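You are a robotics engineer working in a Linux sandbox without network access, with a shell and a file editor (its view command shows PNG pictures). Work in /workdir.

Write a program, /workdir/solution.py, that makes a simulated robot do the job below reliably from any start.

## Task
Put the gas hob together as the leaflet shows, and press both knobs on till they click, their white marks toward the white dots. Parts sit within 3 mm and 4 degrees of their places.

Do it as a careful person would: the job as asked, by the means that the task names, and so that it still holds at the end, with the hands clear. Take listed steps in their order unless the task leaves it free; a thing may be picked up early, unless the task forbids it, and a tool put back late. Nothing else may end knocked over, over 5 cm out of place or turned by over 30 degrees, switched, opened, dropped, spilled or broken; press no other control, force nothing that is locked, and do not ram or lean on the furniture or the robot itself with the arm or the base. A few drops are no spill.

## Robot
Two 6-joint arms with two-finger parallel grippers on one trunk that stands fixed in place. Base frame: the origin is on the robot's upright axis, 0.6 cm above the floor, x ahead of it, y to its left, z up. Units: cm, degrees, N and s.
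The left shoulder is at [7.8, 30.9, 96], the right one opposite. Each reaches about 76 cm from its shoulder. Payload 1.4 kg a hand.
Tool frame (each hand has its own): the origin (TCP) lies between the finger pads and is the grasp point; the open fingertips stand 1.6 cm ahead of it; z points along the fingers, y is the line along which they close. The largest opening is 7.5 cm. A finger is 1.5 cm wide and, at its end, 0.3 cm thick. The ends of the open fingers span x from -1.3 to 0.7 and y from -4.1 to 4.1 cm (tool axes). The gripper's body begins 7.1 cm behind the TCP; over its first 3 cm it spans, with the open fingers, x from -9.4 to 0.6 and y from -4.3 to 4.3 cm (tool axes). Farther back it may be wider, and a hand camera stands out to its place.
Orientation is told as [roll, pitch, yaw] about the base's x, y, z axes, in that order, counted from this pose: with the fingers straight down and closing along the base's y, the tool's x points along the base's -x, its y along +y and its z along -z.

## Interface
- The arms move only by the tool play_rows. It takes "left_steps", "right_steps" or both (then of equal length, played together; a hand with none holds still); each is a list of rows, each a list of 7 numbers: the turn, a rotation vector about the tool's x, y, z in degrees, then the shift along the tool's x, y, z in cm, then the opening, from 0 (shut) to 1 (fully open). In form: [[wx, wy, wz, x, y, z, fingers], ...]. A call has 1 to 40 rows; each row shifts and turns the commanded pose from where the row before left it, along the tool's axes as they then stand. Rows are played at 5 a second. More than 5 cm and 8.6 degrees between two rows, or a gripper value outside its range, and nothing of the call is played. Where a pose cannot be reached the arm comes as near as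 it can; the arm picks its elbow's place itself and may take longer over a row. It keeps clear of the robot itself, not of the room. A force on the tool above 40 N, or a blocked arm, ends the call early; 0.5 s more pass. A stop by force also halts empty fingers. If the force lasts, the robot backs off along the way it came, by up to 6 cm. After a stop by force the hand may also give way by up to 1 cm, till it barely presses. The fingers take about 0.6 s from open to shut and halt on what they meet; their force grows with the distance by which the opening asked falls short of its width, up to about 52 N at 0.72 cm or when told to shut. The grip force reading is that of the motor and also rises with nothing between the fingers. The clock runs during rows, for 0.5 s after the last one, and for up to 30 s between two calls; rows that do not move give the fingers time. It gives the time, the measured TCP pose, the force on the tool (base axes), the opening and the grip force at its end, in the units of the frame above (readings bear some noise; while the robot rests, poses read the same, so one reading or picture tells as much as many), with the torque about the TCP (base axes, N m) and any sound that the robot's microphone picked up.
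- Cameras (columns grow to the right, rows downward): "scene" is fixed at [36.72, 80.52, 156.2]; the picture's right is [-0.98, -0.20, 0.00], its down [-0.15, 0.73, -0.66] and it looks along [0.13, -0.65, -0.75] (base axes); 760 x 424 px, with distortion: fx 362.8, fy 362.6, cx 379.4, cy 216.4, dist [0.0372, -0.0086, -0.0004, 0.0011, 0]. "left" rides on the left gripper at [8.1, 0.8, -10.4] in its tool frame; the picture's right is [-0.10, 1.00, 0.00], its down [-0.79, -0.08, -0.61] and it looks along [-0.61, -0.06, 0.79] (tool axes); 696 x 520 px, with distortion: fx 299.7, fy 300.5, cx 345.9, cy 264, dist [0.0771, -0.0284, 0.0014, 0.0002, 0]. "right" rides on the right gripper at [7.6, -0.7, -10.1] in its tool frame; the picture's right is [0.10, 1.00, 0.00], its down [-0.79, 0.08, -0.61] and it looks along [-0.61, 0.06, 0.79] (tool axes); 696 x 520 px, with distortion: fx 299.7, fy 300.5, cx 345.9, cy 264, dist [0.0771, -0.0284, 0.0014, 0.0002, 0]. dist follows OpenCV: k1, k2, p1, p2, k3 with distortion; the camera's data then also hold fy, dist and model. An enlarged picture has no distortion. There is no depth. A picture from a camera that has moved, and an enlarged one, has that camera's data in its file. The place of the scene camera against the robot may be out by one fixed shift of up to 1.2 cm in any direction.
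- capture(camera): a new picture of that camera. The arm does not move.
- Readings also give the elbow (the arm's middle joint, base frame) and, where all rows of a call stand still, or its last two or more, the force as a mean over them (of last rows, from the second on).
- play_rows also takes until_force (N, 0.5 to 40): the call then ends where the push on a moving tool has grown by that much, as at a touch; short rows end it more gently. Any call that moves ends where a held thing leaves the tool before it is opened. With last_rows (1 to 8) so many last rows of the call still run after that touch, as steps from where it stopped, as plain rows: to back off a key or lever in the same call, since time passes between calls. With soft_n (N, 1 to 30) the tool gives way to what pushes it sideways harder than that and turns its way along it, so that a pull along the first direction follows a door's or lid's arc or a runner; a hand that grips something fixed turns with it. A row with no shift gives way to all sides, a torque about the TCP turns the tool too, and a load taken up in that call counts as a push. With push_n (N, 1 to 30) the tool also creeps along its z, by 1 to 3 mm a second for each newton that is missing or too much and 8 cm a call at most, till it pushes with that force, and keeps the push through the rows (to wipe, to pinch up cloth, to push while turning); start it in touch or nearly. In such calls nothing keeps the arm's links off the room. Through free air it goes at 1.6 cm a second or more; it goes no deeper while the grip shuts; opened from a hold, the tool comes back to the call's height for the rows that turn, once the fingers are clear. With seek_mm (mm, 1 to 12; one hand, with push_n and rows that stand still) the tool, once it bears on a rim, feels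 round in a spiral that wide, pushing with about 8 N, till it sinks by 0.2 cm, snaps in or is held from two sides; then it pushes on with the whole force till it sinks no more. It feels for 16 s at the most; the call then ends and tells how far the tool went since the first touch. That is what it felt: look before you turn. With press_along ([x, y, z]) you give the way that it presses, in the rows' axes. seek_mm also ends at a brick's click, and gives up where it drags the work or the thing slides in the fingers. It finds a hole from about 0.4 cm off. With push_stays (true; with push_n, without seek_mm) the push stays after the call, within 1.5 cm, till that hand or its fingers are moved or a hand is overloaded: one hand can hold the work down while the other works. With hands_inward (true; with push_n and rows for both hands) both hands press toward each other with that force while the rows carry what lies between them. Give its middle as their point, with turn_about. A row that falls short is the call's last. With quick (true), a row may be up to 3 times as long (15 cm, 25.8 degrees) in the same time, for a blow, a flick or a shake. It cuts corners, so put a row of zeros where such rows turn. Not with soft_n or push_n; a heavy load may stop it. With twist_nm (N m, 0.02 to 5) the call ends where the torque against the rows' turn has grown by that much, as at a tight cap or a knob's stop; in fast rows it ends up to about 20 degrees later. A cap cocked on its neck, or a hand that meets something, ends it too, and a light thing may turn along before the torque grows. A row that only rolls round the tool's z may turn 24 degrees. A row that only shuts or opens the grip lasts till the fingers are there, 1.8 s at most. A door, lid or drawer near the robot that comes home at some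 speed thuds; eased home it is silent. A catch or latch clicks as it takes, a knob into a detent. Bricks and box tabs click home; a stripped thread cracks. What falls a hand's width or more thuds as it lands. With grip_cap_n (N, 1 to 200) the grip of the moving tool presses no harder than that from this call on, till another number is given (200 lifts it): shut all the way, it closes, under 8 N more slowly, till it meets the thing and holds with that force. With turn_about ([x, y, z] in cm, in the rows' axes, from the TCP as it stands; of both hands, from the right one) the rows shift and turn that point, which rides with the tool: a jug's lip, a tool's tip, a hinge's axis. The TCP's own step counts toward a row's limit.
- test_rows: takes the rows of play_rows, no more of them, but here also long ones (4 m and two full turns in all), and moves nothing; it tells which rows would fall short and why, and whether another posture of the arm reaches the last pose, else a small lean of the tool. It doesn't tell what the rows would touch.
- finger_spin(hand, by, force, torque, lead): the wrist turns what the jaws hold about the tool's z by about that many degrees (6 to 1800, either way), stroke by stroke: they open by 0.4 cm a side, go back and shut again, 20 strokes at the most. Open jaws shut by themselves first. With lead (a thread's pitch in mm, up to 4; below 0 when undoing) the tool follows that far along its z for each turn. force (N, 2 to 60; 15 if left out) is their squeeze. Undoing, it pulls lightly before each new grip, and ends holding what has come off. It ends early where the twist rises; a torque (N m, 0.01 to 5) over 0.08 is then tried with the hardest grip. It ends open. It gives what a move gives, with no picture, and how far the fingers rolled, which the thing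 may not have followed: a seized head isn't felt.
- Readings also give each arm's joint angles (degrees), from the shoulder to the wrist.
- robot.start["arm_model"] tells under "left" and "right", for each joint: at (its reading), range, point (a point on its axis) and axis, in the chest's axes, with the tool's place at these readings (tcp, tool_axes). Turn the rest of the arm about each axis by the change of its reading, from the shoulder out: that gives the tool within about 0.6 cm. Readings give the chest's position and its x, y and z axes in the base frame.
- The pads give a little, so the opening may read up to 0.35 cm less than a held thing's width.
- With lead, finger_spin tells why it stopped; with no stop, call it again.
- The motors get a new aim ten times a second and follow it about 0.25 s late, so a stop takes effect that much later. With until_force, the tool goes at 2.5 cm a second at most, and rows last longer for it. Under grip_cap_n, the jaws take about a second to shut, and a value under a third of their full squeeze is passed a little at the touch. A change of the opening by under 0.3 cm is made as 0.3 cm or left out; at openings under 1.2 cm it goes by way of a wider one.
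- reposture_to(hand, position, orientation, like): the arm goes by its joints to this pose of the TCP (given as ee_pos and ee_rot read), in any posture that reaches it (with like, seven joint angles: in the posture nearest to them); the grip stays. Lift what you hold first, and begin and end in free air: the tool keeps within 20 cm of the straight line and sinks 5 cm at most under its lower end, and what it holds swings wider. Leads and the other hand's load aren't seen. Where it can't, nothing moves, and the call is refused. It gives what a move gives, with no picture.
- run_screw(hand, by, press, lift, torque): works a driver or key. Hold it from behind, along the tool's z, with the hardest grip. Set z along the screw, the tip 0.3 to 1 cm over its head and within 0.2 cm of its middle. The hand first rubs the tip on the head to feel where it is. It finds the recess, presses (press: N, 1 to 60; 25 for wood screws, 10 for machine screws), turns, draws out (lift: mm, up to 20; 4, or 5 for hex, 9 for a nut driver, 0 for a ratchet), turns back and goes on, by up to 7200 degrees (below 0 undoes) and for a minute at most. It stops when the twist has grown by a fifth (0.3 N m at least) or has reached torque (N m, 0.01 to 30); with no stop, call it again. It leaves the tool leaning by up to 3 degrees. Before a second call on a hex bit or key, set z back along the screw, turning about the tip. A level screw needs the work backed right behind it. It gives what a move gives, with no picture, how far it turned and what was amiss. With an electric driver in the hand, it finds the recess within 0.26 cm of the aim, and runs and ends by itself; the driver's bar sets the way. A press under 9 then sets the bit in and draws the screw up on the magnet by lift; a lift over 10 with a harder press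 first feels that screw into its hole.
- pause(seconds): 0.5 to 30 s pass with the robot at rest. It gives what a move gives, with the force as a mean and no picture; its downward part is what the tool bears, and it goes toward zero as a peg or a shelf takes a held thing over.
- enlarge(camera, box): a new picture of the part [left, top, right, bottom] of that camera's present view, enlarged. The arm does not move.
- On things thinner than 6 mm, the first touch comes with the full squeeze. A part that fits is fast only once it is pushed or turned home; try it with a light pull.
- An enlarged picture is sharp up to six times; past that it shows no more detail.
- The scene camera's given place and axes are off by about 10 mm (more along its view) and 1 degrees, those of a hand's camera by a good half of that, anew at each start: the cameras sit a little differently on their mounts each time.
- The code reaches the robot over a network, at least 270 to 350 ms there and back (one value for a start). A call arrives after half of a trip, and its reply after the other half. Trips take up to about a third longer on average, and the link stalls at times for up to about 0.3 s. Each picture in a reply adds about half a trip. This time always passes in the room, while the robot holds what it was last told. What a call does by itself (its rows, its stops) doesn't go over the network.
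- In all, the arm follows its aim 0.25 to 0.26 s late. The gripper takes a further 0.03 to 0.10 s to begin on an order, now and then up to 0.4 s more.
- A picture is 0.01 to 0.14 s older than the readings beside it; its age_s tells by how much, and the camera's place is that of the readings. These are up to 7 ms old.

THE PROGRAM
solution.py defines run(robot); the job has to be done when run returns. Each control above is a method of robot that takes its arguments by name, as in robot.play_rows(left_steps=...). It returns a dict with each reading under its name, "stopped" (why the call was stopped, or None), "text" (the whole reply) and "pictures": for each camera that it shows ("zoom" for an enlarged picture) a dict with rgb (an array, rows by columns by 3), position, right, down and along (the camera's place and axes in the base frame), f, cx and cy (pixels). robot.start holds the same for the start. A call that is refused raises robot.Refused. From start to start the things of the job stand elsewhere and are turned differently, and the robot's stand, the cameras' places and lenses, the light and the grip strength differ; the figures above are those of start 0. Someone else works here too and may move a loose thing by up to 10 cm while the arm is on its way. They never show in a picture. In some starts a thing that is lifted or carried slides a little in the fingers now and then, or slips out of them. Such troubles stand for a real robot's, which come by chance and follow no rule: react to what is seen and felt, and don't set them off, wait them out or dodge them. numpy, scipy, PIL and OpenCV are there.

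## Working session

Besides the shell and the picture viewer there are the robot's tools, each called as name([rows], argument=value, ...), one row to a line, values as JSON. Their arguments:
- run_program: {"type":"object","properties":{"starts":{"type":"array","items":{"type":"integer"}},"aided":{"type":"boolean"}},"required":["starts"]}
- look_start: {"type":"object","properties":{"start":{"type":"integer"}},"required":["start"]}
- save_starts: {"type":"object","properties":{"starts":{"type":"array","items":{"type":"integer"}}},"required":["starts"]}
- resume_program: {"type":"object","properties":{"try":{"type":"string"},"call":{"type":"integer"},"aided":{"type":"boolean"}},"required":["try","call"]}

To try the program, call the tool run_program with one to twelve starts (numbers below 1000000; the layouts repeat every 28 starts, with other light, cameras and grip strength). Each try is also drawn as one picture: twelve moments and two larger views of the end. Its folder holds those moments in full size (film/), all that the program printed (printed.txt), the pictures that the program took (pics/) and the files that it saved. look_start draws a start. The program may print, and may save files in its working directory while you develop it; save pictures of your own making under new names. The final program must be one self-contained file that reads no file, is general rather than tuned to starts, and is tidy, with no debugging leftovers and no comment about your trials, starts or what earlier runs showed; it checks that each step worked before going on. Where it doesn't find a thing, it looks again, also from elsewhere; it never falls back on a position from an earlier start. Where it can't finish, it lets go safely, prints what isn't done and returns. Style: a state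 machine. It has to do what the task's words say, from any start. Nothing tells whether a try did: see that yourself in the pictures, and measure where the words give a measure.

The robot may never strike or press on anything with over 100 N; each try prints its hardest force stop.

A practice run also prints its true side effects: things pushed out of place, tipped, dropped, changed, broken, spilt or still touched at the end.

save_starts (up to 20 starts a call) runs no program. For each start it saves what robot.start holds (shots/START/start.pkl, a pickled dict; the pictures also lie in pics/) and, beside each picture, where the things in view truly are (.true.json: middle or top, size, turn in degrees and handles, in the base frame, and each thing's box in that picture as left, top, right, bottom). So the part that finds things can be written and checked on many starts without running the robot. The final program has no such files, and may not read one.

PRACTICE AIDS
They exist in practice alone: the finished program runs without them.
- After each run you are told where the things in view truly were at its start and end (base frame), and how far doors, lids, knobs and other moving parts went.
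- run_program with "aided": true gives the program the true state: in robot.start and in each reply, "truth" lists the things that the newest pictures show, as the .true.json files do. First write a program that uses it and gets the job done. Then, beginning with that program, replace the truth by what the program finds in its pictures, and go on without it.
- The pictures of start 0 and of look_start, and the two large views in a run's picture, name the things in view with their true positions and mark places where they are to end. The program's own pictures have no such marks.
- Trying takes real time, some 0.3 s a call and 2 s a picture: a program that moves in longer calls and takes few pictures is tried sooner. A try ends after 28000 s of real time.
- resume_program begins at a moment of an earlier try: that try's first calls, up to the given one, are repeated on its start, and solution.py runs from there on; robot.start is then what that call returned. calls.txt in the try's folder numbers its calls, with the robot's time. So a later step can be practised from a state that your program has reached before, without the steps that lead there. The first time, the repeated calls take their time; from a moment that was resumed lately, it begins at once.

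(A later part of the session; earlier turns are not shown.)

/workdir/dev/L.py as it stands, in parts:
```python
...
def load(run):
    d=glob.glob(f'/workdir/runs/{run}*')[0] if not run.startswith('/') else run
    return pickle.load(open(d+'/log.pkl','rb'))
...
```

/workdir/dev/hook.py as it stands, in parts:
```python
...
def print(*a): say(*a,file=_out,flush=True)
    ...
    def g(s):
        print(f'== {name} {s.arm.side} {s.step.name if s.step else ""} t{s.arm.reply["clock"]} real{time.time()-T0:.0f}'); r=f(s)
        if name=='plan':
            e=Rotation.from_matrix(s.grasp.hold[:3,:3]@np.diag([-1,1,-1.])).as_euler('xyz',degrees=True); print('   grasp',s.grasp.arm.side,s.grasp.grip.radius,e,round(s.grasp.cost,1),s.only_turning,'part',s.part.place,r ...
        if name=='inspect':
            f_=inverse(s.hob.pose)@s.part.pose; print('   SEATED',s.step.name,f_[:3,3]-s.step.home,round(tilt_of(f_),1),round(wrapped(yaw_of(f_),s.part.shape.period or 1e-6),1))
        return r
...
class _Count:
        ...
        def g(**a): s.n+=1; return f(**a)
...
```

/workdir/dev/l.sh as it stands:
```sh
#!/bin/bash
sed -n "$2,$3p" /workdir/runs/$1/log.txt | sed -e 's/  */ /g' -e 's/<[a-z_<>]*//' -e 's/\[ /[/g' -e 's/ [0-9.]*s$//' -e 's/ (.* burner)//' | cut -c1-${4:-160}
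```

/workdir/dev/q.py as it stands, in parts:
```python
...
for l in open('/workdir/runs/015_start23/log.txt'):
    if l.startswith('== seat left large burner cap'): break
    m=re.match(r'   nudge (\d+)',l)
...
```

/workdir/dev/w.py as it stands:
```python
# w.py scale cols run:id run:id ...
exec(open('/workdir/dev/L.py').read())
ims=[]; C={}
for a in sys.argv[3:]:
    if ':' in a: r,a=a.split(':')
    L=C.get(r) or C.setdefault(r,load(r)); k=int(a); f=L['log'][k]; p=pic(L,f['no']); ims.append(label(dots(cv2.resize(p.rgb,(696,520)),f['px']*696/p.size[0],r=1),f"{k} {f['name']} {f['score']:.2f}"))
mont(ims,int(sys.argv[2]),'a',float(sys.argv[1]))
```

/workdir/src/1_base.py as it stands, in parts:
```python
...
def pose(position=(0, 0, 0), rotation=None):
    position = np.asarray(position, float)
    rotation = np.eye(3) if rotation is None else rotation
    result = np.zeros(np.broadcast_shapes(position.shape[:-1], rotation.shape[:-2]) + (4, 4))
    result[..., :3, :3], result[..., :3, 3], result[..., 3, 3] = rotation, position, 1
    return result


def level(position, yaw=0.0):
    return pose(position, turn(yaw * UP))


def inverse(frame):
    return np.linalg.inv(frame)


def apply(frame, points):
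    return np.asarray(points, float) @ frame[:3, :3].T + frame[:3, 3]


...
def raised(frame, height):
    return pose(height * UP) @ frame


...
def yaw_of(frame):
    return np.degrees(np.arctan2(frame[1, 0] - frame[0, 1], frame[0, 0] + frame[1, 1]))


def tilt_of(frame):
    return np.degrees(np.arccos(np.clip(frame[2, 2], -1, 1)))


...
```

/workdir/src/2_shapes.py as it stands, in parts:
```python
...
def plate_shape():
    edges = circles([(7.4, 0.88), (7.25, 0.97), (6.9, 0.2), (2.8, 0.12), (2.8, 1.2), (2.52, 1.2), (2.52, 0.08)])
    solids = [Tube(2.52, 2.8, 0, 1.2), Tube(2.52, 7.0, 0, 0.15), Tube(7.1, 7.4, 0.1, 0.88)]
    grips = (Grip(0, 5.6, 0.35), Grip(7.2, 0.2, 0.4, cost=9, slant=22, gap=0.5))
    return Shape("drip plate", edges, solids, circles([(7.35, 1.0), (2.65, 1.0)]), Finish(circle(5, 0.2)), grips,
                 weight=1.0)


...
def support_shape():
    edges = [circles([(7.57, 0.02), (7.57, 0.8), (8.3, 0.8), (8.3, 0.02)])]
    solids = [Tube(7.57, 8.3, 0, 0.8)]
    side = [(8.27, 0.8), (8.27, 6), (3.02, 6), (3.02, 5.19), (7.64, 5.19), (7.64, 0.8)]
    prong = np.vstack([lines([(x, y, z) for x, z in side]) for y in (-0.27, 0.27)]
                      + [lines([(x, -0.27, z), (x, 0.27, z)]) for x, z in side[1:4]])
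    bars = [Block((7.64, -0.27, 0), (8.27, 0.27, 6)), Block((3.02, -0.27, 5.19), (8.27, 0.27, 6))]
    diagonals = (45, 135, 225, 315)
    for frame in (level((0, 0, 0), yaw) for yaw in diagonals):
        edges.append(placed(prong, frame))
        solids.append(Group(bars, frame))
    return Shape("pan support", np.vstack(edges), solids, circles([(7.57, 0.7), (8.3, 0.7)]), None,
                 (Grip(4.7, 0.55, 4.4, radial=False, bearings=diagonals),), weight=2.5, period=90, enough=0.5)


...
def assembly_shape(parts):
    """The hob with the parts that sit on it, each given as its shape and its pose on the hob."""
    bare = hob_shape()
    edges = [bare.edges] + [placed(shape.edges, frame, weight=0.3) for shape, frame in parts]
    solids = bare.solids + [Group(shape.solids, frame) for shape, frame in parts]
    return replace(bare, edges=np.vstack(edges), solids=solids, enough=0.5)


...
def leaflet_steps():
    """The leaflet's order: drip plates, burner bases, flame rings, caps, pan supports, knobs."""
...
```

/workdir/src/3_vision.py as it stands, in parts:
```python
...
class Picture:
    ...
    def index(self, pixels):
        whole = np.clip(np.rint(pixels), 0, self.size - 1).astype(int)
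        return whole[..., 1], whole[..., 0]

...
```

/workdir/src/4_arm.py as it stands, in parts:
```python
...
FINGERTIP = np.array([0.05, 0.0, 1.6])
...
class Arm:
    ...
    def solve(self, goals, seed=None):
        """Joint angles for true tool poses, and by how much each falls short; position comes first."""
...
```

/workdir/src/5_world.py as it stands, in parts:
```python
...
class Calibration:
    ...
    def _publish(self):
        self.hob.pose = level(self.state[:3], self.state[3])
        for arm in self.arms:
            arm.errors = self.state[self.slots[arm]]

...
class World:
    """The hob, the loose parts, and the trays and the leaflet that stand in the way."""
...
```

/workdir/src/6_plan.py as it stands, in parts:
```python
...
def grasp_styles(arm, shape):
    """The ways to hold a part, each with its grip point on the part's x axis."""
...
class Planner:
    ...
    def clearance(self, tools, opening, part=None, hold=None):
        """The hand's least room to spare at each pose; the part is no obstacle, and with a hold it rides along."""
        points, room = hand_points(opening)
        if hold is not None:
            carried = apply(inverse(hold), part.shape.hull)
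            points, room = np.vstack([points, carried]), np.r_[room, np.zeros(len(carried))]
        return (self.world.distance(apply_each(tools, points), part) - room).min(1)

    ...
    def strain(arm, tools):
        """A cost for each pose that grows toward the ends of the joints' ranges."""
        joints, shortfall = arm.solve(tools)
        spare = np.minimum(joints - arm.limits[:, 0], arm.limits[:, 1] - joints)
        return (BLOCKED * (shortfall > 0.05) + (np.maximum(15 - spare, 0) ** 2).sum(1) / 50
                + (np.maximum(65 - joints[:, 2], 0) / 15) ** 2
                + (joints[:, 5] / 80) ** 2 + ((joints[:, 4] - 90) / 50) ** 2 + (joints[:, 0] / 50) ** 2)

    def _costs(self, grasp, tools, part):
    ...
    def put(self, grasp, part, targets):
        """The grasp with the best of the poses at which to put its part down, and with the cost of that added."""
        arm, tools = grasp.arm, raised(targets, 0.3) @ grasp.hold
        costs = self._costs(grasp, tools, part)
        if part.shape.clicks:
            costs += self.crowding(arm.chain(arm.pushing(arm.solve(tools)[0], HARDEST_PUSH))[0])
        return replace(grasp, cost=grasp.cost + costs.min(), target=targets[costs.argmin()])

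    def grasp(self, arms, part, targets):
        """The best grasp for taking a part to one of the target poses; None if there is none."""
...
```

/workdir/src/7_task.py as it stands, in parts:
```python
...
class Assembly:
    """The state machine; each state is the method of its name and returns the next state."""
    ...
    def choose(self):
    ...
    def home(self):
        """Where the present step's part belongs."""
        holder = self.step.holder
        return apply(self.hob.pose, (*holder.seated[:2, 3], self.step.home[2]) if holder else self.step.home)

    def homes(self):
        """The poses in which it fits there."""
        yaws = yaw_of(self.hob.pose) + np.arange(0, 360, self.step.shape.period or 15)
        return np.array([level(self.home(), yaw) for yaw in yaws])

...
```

```bash
cd /workdir && for d in runs/017* runs/022* runs/023*; do echo "$(basename $d) seek: $(grep ' tray _seek' $d/log.txt | grep -o 'sc [0-9.]*' | cut -c4- | sort -r | head -6| tr '\n' ' ') refit low: $(grep -E ' tray (refit|thorough_fit)' $d/log.txt | grep -o 'sc [0-9.]*' | cut -c4- | sort | head -5| tr '\n' ' ')"; done; cat dev/p1.py
```

```text
017_start0 seek: 0.96 0.94 0.75 0.67  refit low: 0.92 0.94 0.97 0.97 0.97 
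017_start13 seek: 0.95 0.79 0.69 0.66 0.54 0.54  refit low: 0.86 0.90 0.92 0.95 0.97 
017_start15 seek: 0.97 0.96 0.67 0.53 0.45 0.45  refit low: 0.96 0.97 0.98 0.98 
017_start22 seek: 0.96 0.95 0.78 0.69 0.56 0.47  refit low: 0.94 0.95 0.97 0.97 0.97 
017_start24 seek: 0.97 0.72 0.60 0.27  refit low: 0.45 0.61 0.68 0.68 0.71 
017_start26 seek: 0.96 0.76 0.67 0.56 0.56 0.56  refit low: 0.58 0.60 0.62 0.98 0.98 
017_start4 seek: 0.97 0.95 0.71 0.64 0.46 0.46  refit low: 0.91 0.92 0.95 0.95 0.95 
017_start8 seek: 0.97 0.96 0.72 0.72 0.52 0.52  refit low: 0.98 
022_start13 seek: 0.96 0.80 0.70 0.66 0.56 0.56  refit low: 0.85 0.87 0.89 0.91 0.92 
022_start8 seek: 0.97 0.96 0.94 0.74 0.71 0.52  refit low: 0.48 0.84 0.89 0.89 0.93 
023_start113 seek: 0.97 0.65 0.56 0.32  refit low: 0.57 0.57 0.57 0.58 0.58 
023_start117 seek: 0.99 0.95 0.68 0.57 0.57 0.49  refit low: 0.87 0.90 0.93 0.94 0.94 
023_start120 seek: 0.97 0.95 0.76 0.67 0.45 0.45  refit low: 0.85 0.87 0.88 0.89 0.90 
023_start123 seek: 0.98 0.95 0.76 0.62 0.52 0.52  refit low: 0.79 0.82 0.84 0.88 0.89 
023_start126 seek: 0.98 0.96 0.75 0.51  refit low: 0.90 0.91 0.92 0.92 0.92 
023_start128 seek: 0.97 0.96 0.74 0.64 0.59 0.59  refit low: 0.93 0.95 0.95 0.95 0.95 
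023_start129 seek: 0.95 0.80 0.60 0.54 0.48 0.48  refit low: 0.75 0.75 0.75 0.75 0.75 
023_start132 seek: 0.98 0.96 0.75 0.45  refit low: 0.89 0.91 0.92 0.93 0.93 
023_start133 seek: 0.96 0.95 0.73 0.44 0.44  refit low: 0.91 0.91 0.92 0.93 0.93 
023_start135 seek: 0.97 0.97 0.73 0.63 0.49 0.49  refit low: 0.93 0.93 0.94 0.94 0.95 
exec(open('/workdir/dev/L.py').read())
sys.path.insert(0,'/workdir/dev'); from T import truth
import time,os
class R:
    Refused=KeyError
    def reposture_to(s,**k): return s.start
for s in [int(a) for a in sys.argv[1:]] or range(28):
    tr=truth(s); t=[x for x in tr if x['name']=='gas hob'][0]; r=R(); r.start=pickle.load(open(f'/workdir/shots/{s}/start.pkl','rb')); arms=[Arm(r,x) for x in('left','right')]
    steps=leaflet_steps(); w=World([x.shape for x in steps]); w.hob.pose=level(t['centre'][:2]+[t['foot_top_z'][0]+6.2],t['yaw']+90)@pose((-1,0,0)); w.leaflet.pose=w.hob.pose@level((24.5,0,-6.2))
    left=list(tr)
    for th in w.loose+w.trays:
        c=[x for x in left if th.shape.name in x['name']]
        if c: left.remove(c[0]); x=c[0]; th.pose=level(x['centre'][:2]+[x['foot_top_z'][0]],x['yaw']+90); th.sure=True
    P=Planner(w); o=f'{s:2d} '; t0=time.time()
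    for st in steps:
        place=apply(w.hob.pose,st.home); c=[x for x in w.loose if x.shape is st.shape and x.sure]
        if not c: o+='?? '; continue
        part=min(c,key=lambda x:np.linalg.norm(x.place-place)); g=P.grasp(arms,part,np.array([level(place,y) for y in yaw_of(w.hob.pose)+np.arange(0,360,st.shape.period or 15)]))
        if os.environ.get('V','#') in st.name:
            tg=np.array([level(place,y) for y in yaw_of(w.hob.pose)+np.arange(0,360,st.shape.period or 15)])
            print(st.name,part.place,yaw_of(part.pose),place)
            for sty in grasp_styles(arms[st.burner=='small'],part.shape):
                holds=np.array([level((0,0,0),b) for b in sty.grip.bearings])@sty.hold; tk=P._costs(sty,part.pose@holds,part); k=tk.argmin()
                if tk[k]<float(os.environ.get("M",1100)) and P.strain(sty.arm,part.pose@holds)[k]<1000:
                    e=Rotation.from_matrix(holds[k][:3,:3]@np.diag([-1,1,-1.])).as_euler('xyz',degrees=True).round()
                    print('  ',sty.grip.radius,e,f'{sty.cost:.1f} take {tk[k]:.1f} room {P.clearance(part.pose@holds[k:k+1],sty.opening,part)[0]:.2f} put {P.put(replace(sty,hold=holds[k],cost=0),part,tg).cost:.1f}',sty.arm.solve(part.pose@holds[k])[0].round())
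        if g is None: o+=f'NONE({np.linalg.norm(part.place[:2]-arms[st.burner=="small"].pivots[0,:2]):.0f}) '
        else:
            e=Rotation.from_matrix(g.hold[:3,:3]@np.diag([-1,1,-1.])).as_euler('xyz',degrees=True)
            o+=('' if (g.arm.side=='left')==(st.burner=='large') else 'X')+('w' if g.grip.radius else '')+f'{-e[1]:.0f}'+(f'r{abs(e[0]):.0f}' if abs(e[0])>1 else '')+f':{g.cost:.0f} '
        w.loose.remove(part); st.seated=level(st.home); w.hob.shape=assembly_shape([(x.shape,x.seated) for x in steps if x.seated is not None])
    print(o,f'{time.time()-t0:.0f}s',flush=True)
```

```bash
cd /workdir && for r in 023_start129 022_start13 017_start26 017_start24; do grep -E ' tray _seek.* sc 0.[78]' runs/$r/log.txt | head -2 | cut -c1-60; done; grep -E ' tray thorough.* sc 0.7' runs/023_start12[93]/log.txt | cut -c1-90 | sed -n '1p;$p'
```

```text
   fit#121 p20 tray _seek<scan<scan_from sc 0.80 n 283 d [ 0
   fit#121 p20 tray _seek<scan<scan_from sc 0.80 n 255 d [ 0
   fit#190 p22 tray _seek<scan<scan_from sc 0.70 n 324 d [-0
   fit#120 p20 tray _seek<scan<scan_from sc 0.76 n 339 d [-0
   fit#64 p19 tray _seek<scan<scan_from sc 0.72 n 219 d [ 0.
runs/023_start123/log.txt:   fit#267 p62 tray thorough_fit<refit<scan sc 0.79 n 148 d [-0.
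runs/023_start129/log.txt:   fit#471 p183 tray thorough_fit<level_tray<locate sc 0.76 n 24
```

```bash
cd /workdir && python3 dev/w.py 0.6 3 023_start129:121 471 017_start26:120 017_start24:64 023_start113:67 023_start123:267
```

```text
(no output)
```

View /workdir/view/a.png

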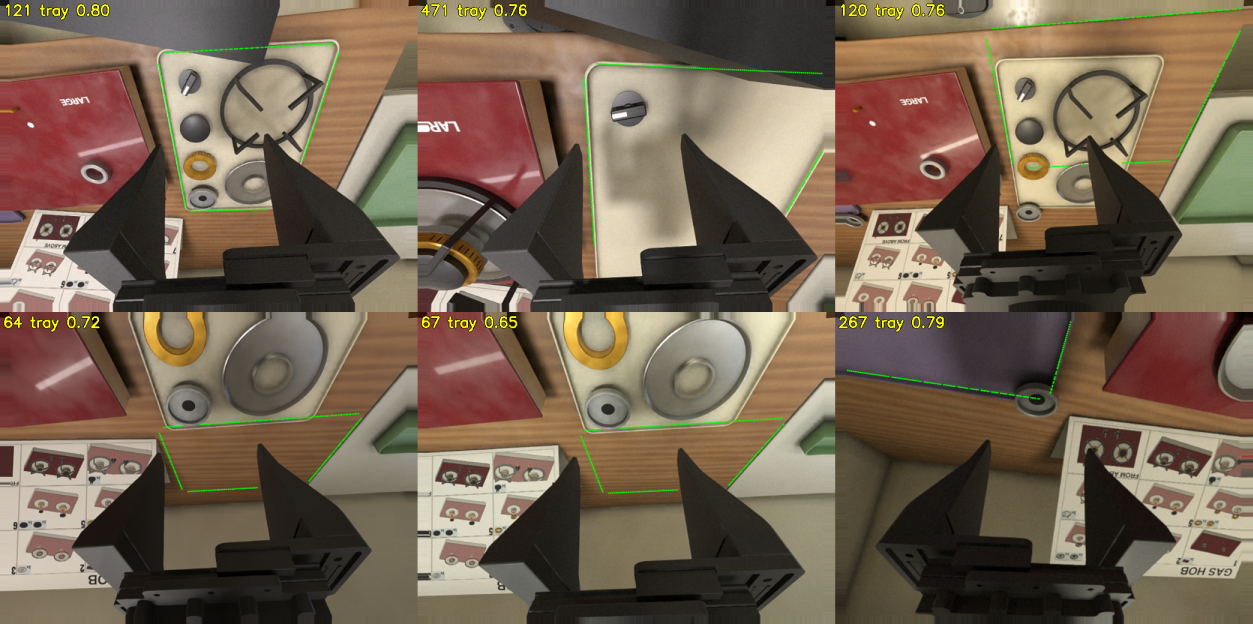

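```bash
cd /workdir && cat > dev/S.py <<'E'
exec(open('/workdir/dev/L.py').read())
class _R:
    Refused=KeyError
    def reposture_to(s,**k): return s.start
def restore(run,call=None,L=None):
    L=L or load(run); E=L['extra']; calls=sorted(k for k in E if k!='start'); call=calls[-1] if call is None else calls[call] if call<=0 else call
    R=E[call]; r=_R(); r.start=E['start']; s=Assembly(r); w=s.world; al=[w.leaflet]+w.trays+w.loose
    if 'names' in R:
        pool=list(al); al=[]
        for n in R['names']: t=[x for x in pool if x.shape.name==n][0]; pool.remove(t); al.append(t)
    else:
        order=['leaflet','tray','pan support','drip plate','large burner base','large flame ring','small burner base','small flame ring','knob','large burner cap','small burner cap']
        al.sort(key=lambda t:order.index(t.shape.name))
    c=s.calibration; c.state,c.doubt=R['state'],R['doubt']; c._publish(); s.uncalibrated=[]; s.arm=s.arms[R['arm']]
    for a,(m,b,p) in zip(s.arms,R['arms']): a.mount,a.breakaway,c.postures[a]=m,b,p; a.joints=p
    for t,(p,u,l) in zip(al,R['things']):
        t.pose,t.sure=p,u
        if not l and t in w.loose: w.loose.remove(t)
    for x,p in zip(s.steps,R['seated']): x.seated=p
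    d=[(x.shape,x.seated) for x in s.steps if x.seated is not None]
    if d: s.hob.shape=assembly_shape(d)
    s.choose(); return s
def euler(hold): return Rotation.from_matrix(hold[:3,:3]@np.diag([-1,1,-1.])).as_euler('xyz',degrees=True).round()*[1,-1,1]
def explain(s,targets=None,M=1100):
    P,part=s.planner,s.part; tg=s.homes() if targets is None else targets
    print(s.step.name,part.place,round(yaw_of(part.pose)),round(tilt_of(part.pose)),s.home())
    for sty in [x for a in s.arms for x in grasp_styles(a,part.shape)]:
        holds=np.array([level((0,0,0),b) for b in sty.grip.bearings])@sty.hold; tk=P._costs(sty,part.pose@holds,part); k=tk.argmin()
        if tk[k]<M and sty.arm.solve(part.pose@holds[k])[1]<1:
            j,sh=sty.arm.solve(part.pose@holds[k]); g=P.put(replace(sty,hold=holds[k],cost=0),part,tg); j2,sh2=sty.arm.solve(g.target@holds[k])
            print('  ',sty.arm.side[0],sty.grip.radius,euler(holds[k]),f'take {tk[k]:.1f} room {P.clearance(part.pose@holds[k:k+1],sty.opening,part)[0]:.2f} short {sh:.2f}',j.round(),f'put {g.cost:.1f} short {sh2:.2f} room {P.clearance(g.target@holds[k:k+1],sty.opening,part)[0]:.2f}',j2.round())
E
python3 - <<'E'
exec(open('dev/S.py').read())
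print([t.shape.name for t in World([x.shape for x in leaflet_steps()]).loose])
L=load('023_start129'); print([k for k in L['extra']])
s=restore('',-7,L); explain(s); print(s.arms[0].errors[:15])
s=restore('',-2,L); explain(s)
E
grep "grasp " runs/023_start129/log.txt | tail -6 | head -1
```

```text
['pan support', 'pan support', 'drip plate', 'drip plate', 'large burner base', 'large flame ring', 'small burner base', 'knob', 'knob', 'small flame ring', 'large burner cap', 'small burner cap']
['start', 43, 101, 144, 184, 240, 290, 326, 362, 398, 443, 485, 524, 547, 552, 557, 562, 567, 572]
knob (large burner) [ 39.56 -25.54  73.92] -59 0 [28.7  10.42 80.15]
   l 0 [ 0. 28.  0.] take 1012.0 room -0.57 short 0.96 [59. 80. 28. 34. 87.  2.] put 10.9 short 0.00 room 0.84 [ 48.  10. 132.  25. 112.  62.]
   l 0 [ 0. 33.  0.] take 1012.0 room -1.70 short 0.46 [59. 80. 28. 34. 87.  2.] put 21.6 short 0.00 room -0.21 [ 51.   9. 135.  23. 117.  64.]
   r 0 [ 0. -0.  0.] take 0.5 room 0.80 short 0.00 [  1.  36. 110.  35.  90.  58.] put 4.9 short 0.00 room 0.55 [56. 59. 53. 70. 89. 40.]
   r 0 [   0.   -0. -180.] take 4.3 room 0.80 short 0.00 [  15.   31.  120.   30.   89. -108.] put 1023.2 short 1.76 room 0.85 [  68.   46.   77.   59.   95. -112.]
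   r 0 [0. 8. 0.] take 0.6 room 0.79 short 0.00 [  4.  33. 115.  31.  97.  62.] put 11.5 short 0.00 room 0.85 [59. 51. 66. 59. 95. 42.]
   r 0 [   0.    8. -180.] take 6.5 room 0.79 short 0.02 [  10.   32.  117.   36.   82. -112.] put 1017.2 short 2.01 room 0.85 [  66.   49.   69.   66.   89. -112.]
   r 0 [ 0. 15.  0.] take 0.8 room 0.79 short 0.00 [  8.  31. 118.  27. 103.  65.] put 17.7 short 0.00 room 0.84 [ 60.  45.  76.  50. 100.  43.]
   r 0 [   0.   15. -180.] take 1006.5 room 0.79 short 0.36 [   8.   34.  114.   40.   77. -112.] put 1013.5 short 2.25 room 0.84 [  64.   53.   62.   73.   84. -112.]
   r 0 [ 0. -8.  0.] take 0.5 room 0.80 short 0.00 [ -3.  40. 105.  41.  83.  55.] put 1010.0 short 0.12 room -0.51 [55. 67. 37. 82. 84. 38.]
   r 0 [   0.   -8. -180.] take 2.8 room 0.80 short 0.00 [  19.   31.  123.   26.   97. -104.] put 1028.5 short 1.54 room 0.85 [  70.   43.   84.   52.  101. -112.]
   r 0 [ 0. 22.  0.] take 0.9 room 0.71 short 0.00 [ 11.  30. 121.  24. 110.  68.] put 18.7 short 0.00 room 0.84 [ 63.  41.  84.  41. 105.  44.]
   r 0 [   0.   22. -180.] take 1006.6 room 0.79 short 0.71 [   5.   35.  110.   44.   73. -112.] put 1012.4 short 2.50 room 0.84 [  62.   58.   53.   80.   80. -112.]
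   r 0 [  0. -16.   0.] take 0.5 room 0.80 short 0.00 [-5. 45. 99. 47. 77. 51.] put 1009.9 short 0.72 room -0.38 [53. 68. 37. 82. 79. 37.]
   r 0 [  0. -24.   0.] take 0.5 room 0.80 short 0.00 [-8. 51. 93. 54. 72. 47.] put 1009.8 short 1.33 room -1.04 [51. 69. 37. 82. 74. 37.]
[ 0.23  0.27  0.55 -0.79  2.1  -1.32  0.29 -0.1   0.55 -0.08 -1.21 -0.03  0.   -0.17  0.02]
knob (large burner) [ 39.56 -25.54  73.92] -59 0 [28.68 10.42 80.16]
   l 0 [ 0. 28.  0.] take 1012.0 room -0.58 short 0.98 [58. 80. 28. 34. 87.  2.] put 11.2 short 0.00 room 0.84 [ 48.  10. 133.  25. 112.  62.]
   l 0 [ 0. 33.  0.] take 1012.0 room -1.71 short 0.47 [58. 81. 28. 34. 87.  2.] put 20.9 short 0.00 room -0.20 [ 51.   9. 135.  22. 117.  64.]
   r 0 [ 0. -0.  0.] take 0.5 room 0.80 short 0.00 [  1.  36. 110.  35.  90.  58.] put 4.9 short 0.00 room 0.55 [56. 59. 53. 70. 89. 40.]
   r 0 [   0.   -0. -180.] take 4.3 room 0.80 short 0.00 [  15.   31.  120.   30.   89. -108.] put 1023.2 short 1.76 room 0.85 [  68.   46.   77.   59.   95. -112.]
   r 0 [0. 8. 0.] take 0.6 room 0.79 short 0.00 [  4.  33. 115.  31.  97.  62.] put 11.5 short 0.00 room 0.85 [59. 51. 66. 59. 95. 42.]
   r 0 [   0.    8. -180.] take 6.5 room 0.79 short 0.02 [  10.   32.  117.   36.   82. -112.] put 1017.2 short 2.01 room 0.85 [  66.   49.   69.   66.   89. -112.]
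   r 0 [ 0. 15.  0.] take 0.8 room 0.79 short 0.00 [  8.  31. 118.  27. 103.  65.] put 17.7 short 0.00 room 0.84 [ 60.  45.  76.  50. 100.  43.]
   r 0 [   0.   15. -180.] take 1006.5 room 0.79 short 0.36 [   8.   34.  114.   40.   77. -112.] put 1013.5 short 2.25 room 0.84 [  64.   53.   62.   73.   84. -112.]
   r 0 [ 0. -8.  0.] take 0.5 room 0.80 short 0.00 [ -3.  41. 105.  41.  83.  55.] put 1010.0 short 0.12 room -0.51 [55. 67. 37. 82. 84. 38.]
   r 0 [   0.   -8. -180.] take 2.8 room 0.80 short 0.00 [  19.   31.  123.   26.   97. -104.] put 1028.5 short 1.54 room 0.85 [  70.   43.   84.   52.  101. -112.]
   r 0 [ 0. 22.  0.] take 0.9 room 0.70 short 0.00 [ 11.  30. 121.  24. 110.  68.] put 18.7 short 0.00 room 0.84 [ 63.  41.  84.  41. 105.  44.]
   r 0 [   0.   22. -180.] take 1006.6 room 0.79 short 0.71 [   5.   36.  110.   44.   73. -112.] put 1012.4 short 2.50 room 0.84 [  62.   58.   53.   80.   80. -112.]
   r 0 [  0. -16.   0.] take 0.5 room 0.80 short 0.00 [-5. 45. 99. 47. 77. 51.] put 1009.9 short 0.72 room -0.38 [53. 68. 37. 82. 79. 37.]
   r 0 [  0. -24.   0.] take 0.5 room 0.80 short 0.00 [-8. 51. 93. 54. 72. 47.] put 1009.8 short 1.33 room -1.04 [51. 69. 37. 82. 74. 37.]
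   grasp left 0 [0. 8. 0.] 34.2 True part [22.15 35.75 74.39] 0.3
```

```bash
cd /workdir && sed -i "s/'small flame ring','knob'/'knob','small flame ring'/" dev/S.py && python3 - <<'E'
exec(open('dev/S.py').read())
L=load('023_start129')
s=restore('',-7,L); s.part.pose=level([22.15,35.75,74.39],yaw_of(s.part.pose)); explain(s)
s=restore('',-2,L); explain(s)
E
dev/l.sh 023_start129 690 700 | grep nudge; python3 dev/w.py 0.6 3 023_start129:427 437; python3 - <<'E'
import cv2,glob
f=sorted(glob.glob('/workdir/runs/023_start129/film/*')); print(f[-3:])
E
```

```text
knob (large burner) [22.15 35.75 74.39] -23 0 [28.7  10.42 80.15]
   l 0 [   0.   -0. -180.] take 1023.5 room -3.68 short 0.79 [-41.   3. 163.  15.  83. 112.] put 1016.1 short 0.31 room 0.85 [  49.   13.  128.   39.   89. -112.]
   l 0 [ 0. -8.  0.] take 2.2 room 0.29 short 0.00 [ -8.  18. 143.  26.  92. -30.] put 2037.1 short 0.00 room -0.51 [ 31.  28. 110.  49.  81.  47.]
   l 0 [   0.   -8. -180.] take 1027.7 room -4.36 short 0.25 [-45.   1. 167.  10.  79. 112.] put 19.0 short 0.00 room 0.85 [  52.   11.  133.   34.   95. -111.]
   l 0 [  0. -16.   0.] take 40.9 room -0.14 short 0.00 [ -5.  25. 137.  33.  96. -26.] put 4076.0 short 0.00 room -0.38 [ 28.  33. 103.  56.  76.  44.]
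   l 0 [   0.  -16. -180.] take 1028.0 room -4.90 short 0.32 [-52.   5. 167.   8.  73. 105.] put 21.7 short 0.00 room 0.85 [  57.   11.  136.   28.  102. -107.]
   l 0 [ 0. 28.  0.] take 1024.6 room -4.84 short 0.15 [-33.  -4. 167.   2.  66. -52.] put 10.9 short 0.00 room 0.84 [ 48.  10. 132.  25. 112.  62.]
   l 0 [   0.  -24. -180.] take 1031.5 room -6.42 short 0.40 [-62.  12. 167.   3.  65.  94.] put 3085.6 short 0.00 room -0.66 [  62.   12.  139.   24.  110. -103.]
   l 0 [ 0. 33.  0.] take 1026.1 room -5.20 short 0.36 [-39.  -2. 167.   3.  60. -58.] put 21.6 short 0.00 room -0.21 [ 51.   9. 135.  23. 117.  64.]
   l 0 [ 0. 38.  0.] take 1027.5 room -5.51 short 0.52 [-45.   0. 167.   3.  53. -64.] put 3173.1 short 0.00 room -1.39 [ 54.   8. 137.  20. 122.  66.]
   l 0 [ 0. 42.  0.] take 1028.8 room -5.77 short 0.58 [-51.   3. 167.   3.  48. -71.] put 4327.9 short 0.00 room -2.36 [ 56.   9. 138.  18. 126.  67.]
   l 0 [ 0. 46.  0.] take 1029.0 room -5.63 short 0.59 [-56.   7. 167.   3.  43. -77.] put 5512.3 short 0.00 room -3.35 [ 58.   9. 140.  16. 130.  69.]
knob (large burner) [21.71 35.5  74.42] -64 2 [28.68 10.42 80.16]
   l 0 [   0.   28. -180.] take 1011.6 room -0.65 short 0.27 [ -6.   9. 154.  28. 114. 112.] put 1007.2 short 1.67 room 0.71 [  39.   23.  113.   57.   72. -112.]
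   l 0 [   0.   33. -180.] take 1010.7 room -1.66 short 0.64 [ -4.  11. 152.  29. 116. 112.] put 1007.2 short 1.93 room 0.22 [  38.   26.  110.   59.   69. -112.]
   l 0 [ 0. 42.  0.] take 1021.1 room -2.92 short 0.16 [ -46.   13.  153.   29.   53. -112.] put 4326.5 short 0.00 room -2.35 [ 56.   9. 139.  17. 126.  67.]
   l 0 [ 0. 46.  0.] take 1021.8 room -3.11 short 0.46 [ -47.   15.  152.   29.   51. -112.] put 5510.5 short 0.00 room -3.34 [ 58.   9. 140.  15. 130.  69.]
   r 0 [   0.   42. -180.] take 1015.4 room -3.83 short 0.76 [ 71.  83.  28.  27.  61. -34.] put 1013.4 short 3.36 room -0.24 [  57.   60.   51.   82.   66. -112.]
   r 0 [   0.   46. -180.] take 1014.7 room -4.83 short 0.48 [ 70.  83.  28.  26.  58. -33.] put 1013.4 short 3.55 room -0.44 [  56.   60.   51.   82.   63. -112.]
 nudge 1 [0.05 -1.08 0.21 0.54 -0.02 -0.13] -> [-0.03 0. 0.15 0.05 -0.06 0.03] 0.5 F[1.4 0.7 0. ] t1022.9
 nudge 1 [0.21 -0.85 0.28 0.45 0.08 -0.19] -> [0.42 0.34 -0.36 -0. -0.09 -0.01] 0.6 F[1.1 0. 0.5] t1027.8
['/workdir/runs/023_start129/film/09_852s.png', '/workdir/runs/023_start129/film/10_998s.png', '/workdir/runs/023_start129/film/11_1117s.png']
```

```bash
cd /workdir && dev/l.sh 023_start133 335 400 140 | grep -v "tray\|hob s"| awk '!/refit_held sc 0.[0-4]/' | grep -v " open "; python3 - <<'E'
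exec(open('dev/S.py').read())
L=load('023_start133'); print([k for k in L['extra']])
for call,k in ((431,440),(468,476)):
    s=restore('',call,L); f=L['log'][k]; a=s.arms[1]; hold=inverse(f['pose'])@f['camera']@inverse(a.mount); s.part.pose=f['pose']
    print(s.step.name,euler(hold),apply(hold,FINGERTIP))
    tools=raised(s.homes(),0.3)@hold; print(s.planner.strain(a,tools).round(), s.planner.clearance(tools,4.3,s.part))
E
```

```text
== plan right small burner base t429.9 real500
 grasp right 2.65 [38. -8. -75.] 14.5 False part [73.43 -12.19 75.51] 0.1
== pick right small burner base t429.9 real503
 fit#256 p64 small burner base thorough_fit sc 0.67 n 392 d [-0.01 0.18 0. -0.11 -0. -0.32]
 fit#257 p64 small flame ring thorough_fit sc 0.77 n 449 d [-0.48 0.31 0. -0.32 -0.02 -0.1 ]
 fit#258 p65 small burner base thorough_fit sc 0.75 n 449 d [-0.22 0.02 0. 0. 0.03 0.06]
 nudge 0 [-0.14 0. -0.04 0.09 -0.04 -0.22] -> [-0.14 0. -0.04 0.09 -0.04 -0.22] 0.6 F[-1. -0.6 0.4] t446.8
 fit#259 p66 small burner base thorough_fit sc 0.73 n 449 d [-0. 0.13 -0. -0.08 -0.07 -0.08]
 nudge 8 [0.13 0.09 0.03 0.02 0.08 -0.16] -> [0.41 -0.32 1.31 0.14 0.07 -0.03] 1.0 F[-3.4 -1.4 0.1] t462.7
 fit#260 p67 small burner base thorough_fit sc 0.76 n 447 d [0.02 -0.12 0. 0.2 -0.06 0.13]
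 nudge 5 [0.42 -0.44 1.31 0.33 0.01 0.1 ] -> [1.11 0.38 0.79 0.1 0.07 -0.05] 0.9 F[-3.9 -0.7 0.2] t471.1
 shut {'grip_cap_n': 7} 0.89 6.4
 shut {'grip_cap_n': 200} 0.44 36.4
 fit#261 p68 small burner base thorough_fit sc 0.09 n 427 d [0.45 -4.99 -1.49 -0.08 -0.14 0.07]
 fit#262 p68 small burner base thorough_fit sc 0.17 n 426 d [3.42 -2.82 -3.89 -0.33 -0.38 -0.16]
 fit#263 p68 small burner base thorough_fit sc 0.17 n 426 d [3.33 -13.79 -8.51 0.07 -0.65 0.2 ]
 fit#264 p68 small burner base thorough_fit sc 0.17 n 426 d [3.42 -2.82 -3.89 -0.33 -0.38 -0.16]
 fit#280 p68 small burner base refit_held sc 0.79 n 447 d [11.62 -11.94 7.01 0.18 0.2 -0.23]
 fit#286 p68 small burner base refit_held sc 0.80 n 449 d [-0.35 -3.4 -0.49 0.21 0.17 -0.24]
 fit#287 p68 small burner base refit_held sc 0.80 n 449 d [7.47 -0.26 6.55 0.21 0.16 -0.24]
== carry right small burner base t478.4 real540
CARRY: the small burner base cannot be put down as it is held
== recover right small burner base t478.4 real540
== set_down right small burner base t478.4 real540
 push 4 [-0.1 0.18 0.01 -0.05 -0.01 -0.16] [-0.5 -0.7 -0.6]
 call 235
== choose right small burner base t504.2 real570
== locate right small burner base t504.2 real570
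 fit#295 p69 small burner base thorough_fit sc 0.65 n 385 d [0.16 -0.41 0. -0.1 -0.08 0.02]
 fit#296 p69 small flame ring thorough_fit sc 0.72 n 194 d [0.07 0.09 -0. 0.2 0.03 0.02]
 fit#297 p69 small burner cap thorough_fit sc 0.64 n 84 d [-0.01 0.21 -0. 0.41 0.06 0.1 ]
 fit#298 p70 small burner base thorough_fit sc 0.81 n 450 d [0.08 0.23 -0. 0.02 0.06 -0.06]
== plan right small burner base t506.9 real575
['start', 43, 104, 159, 199, 235, 278, 333, 377, 409, 431, 468, 495]
small burner cap (small burner) [ -0.  20. -75.] [ 0.09 -0.4   0.77]
[1022. 1022. 1019. 1012. 1011. 1011. 1011. 1011. 1011. 1011. 1011. 1012. 1020. 1022. 1022. 1022. 1022. 1022. 1022. 1022. 1022. 1022. 1022. 1022.] [0.18 0.18 0.18 0.18 0.18 0.18 0.18 0.18 0.18 0.18 0.18 0.18 0.18 0.18 0.18 0.18 0.18 0.18 0.18 0.18 0.18 0.18 0.18 0.18]
small burner cap (small burner) [-1. 22. 90.] [0.01 0.23 0.85]
[1012. 1021. 1022. 1022. 1022. 1022. 1022. 1022. 1022. 1022. 1022. 1022. 1022. 1022. 1022. 1012. 1012. 1011. 1011. 1011. 1011. 1011. 1011. 1011.] [0.22 0.22 0.22 0.22 0.22 0.22 0.22 0.22 0.22 0.22 0.22 0.22 0.22 0.22 0.22 0.22 0.22 0.22 0.22 0.22 0.22 0.22 0.22 0.22]
```

```bash
cd /workdir && python3 - <<'E'
exec(open('dev/S.py').read())
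L=load('023_start133')
for call,k in ((431,440),):
    s=restore('',call,L); f=L['log'][k]; a=s.arms[1]; hold=inverse(f['pose'])@f['camera']@inverse(a.mount); s.part.pose=f['pose']
    tools=raised(s.homes(),0.3)@hold; j,sh=a.solve(tools); print(s.home(),j[4:10],sh[4:10])
    np.set_printoptions(precision=4); print(hold[:3,:3]@hold[:3,:3].T, hold[3],a.mount[3])
    s.part.pose=L['log'][422]['pose']; g=s.planner.grasp(s.arms,s.part,s.homes()); print(g.cost,a.solve(g.target@g.hold))
    s.part.pose=f['pose']; print(s.planner._costs(g,tools,s.part))
E
```

```text
[53.3   1.08 84.37] [[ 34.93  66.18  28.    61.86 102.19  40.  ]
 [ 34.73  66.22  28.    60.32  98.14  25.37]
 [ 34.46  66.24  28.    59.47  93.47  10.95]
 [ 34.15  66.24  28.    59.35  88.48  -3.39]
 [ 33.81  66.22  28.    59.98  83.51 -17.78]
 [ 33.48  66.18  28.    61.31  78.9  -32.37]] [0.63 0.49 0.39 0.35 0.36 0.44]
[[ 1.  0.  0.]
 [ 0.  1. -0.]
 [ 0. -0.  1.]] [0. 0. 0. 1.] [0. 0. 0. 1.]
14.03661885521242 (array([34.0646, 66.4434, 28.    , 59.9509, 88.1334, -3.7086]), np.float64(0.022635879686197843))
[1022.3436 1022.4651 1019.1785 1011.6405 1011.3819 1011.1941 1011.0831 1011.0536 1011.108  1011.2458 1011.4636 1011.7558 1020.4783 1022.2112 1022.1549 1022.0955 1022.0995 1022.1442 1022.2372
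 1021.8727 1021.8527 1021.8896 1021.9726 1022.0955]
```

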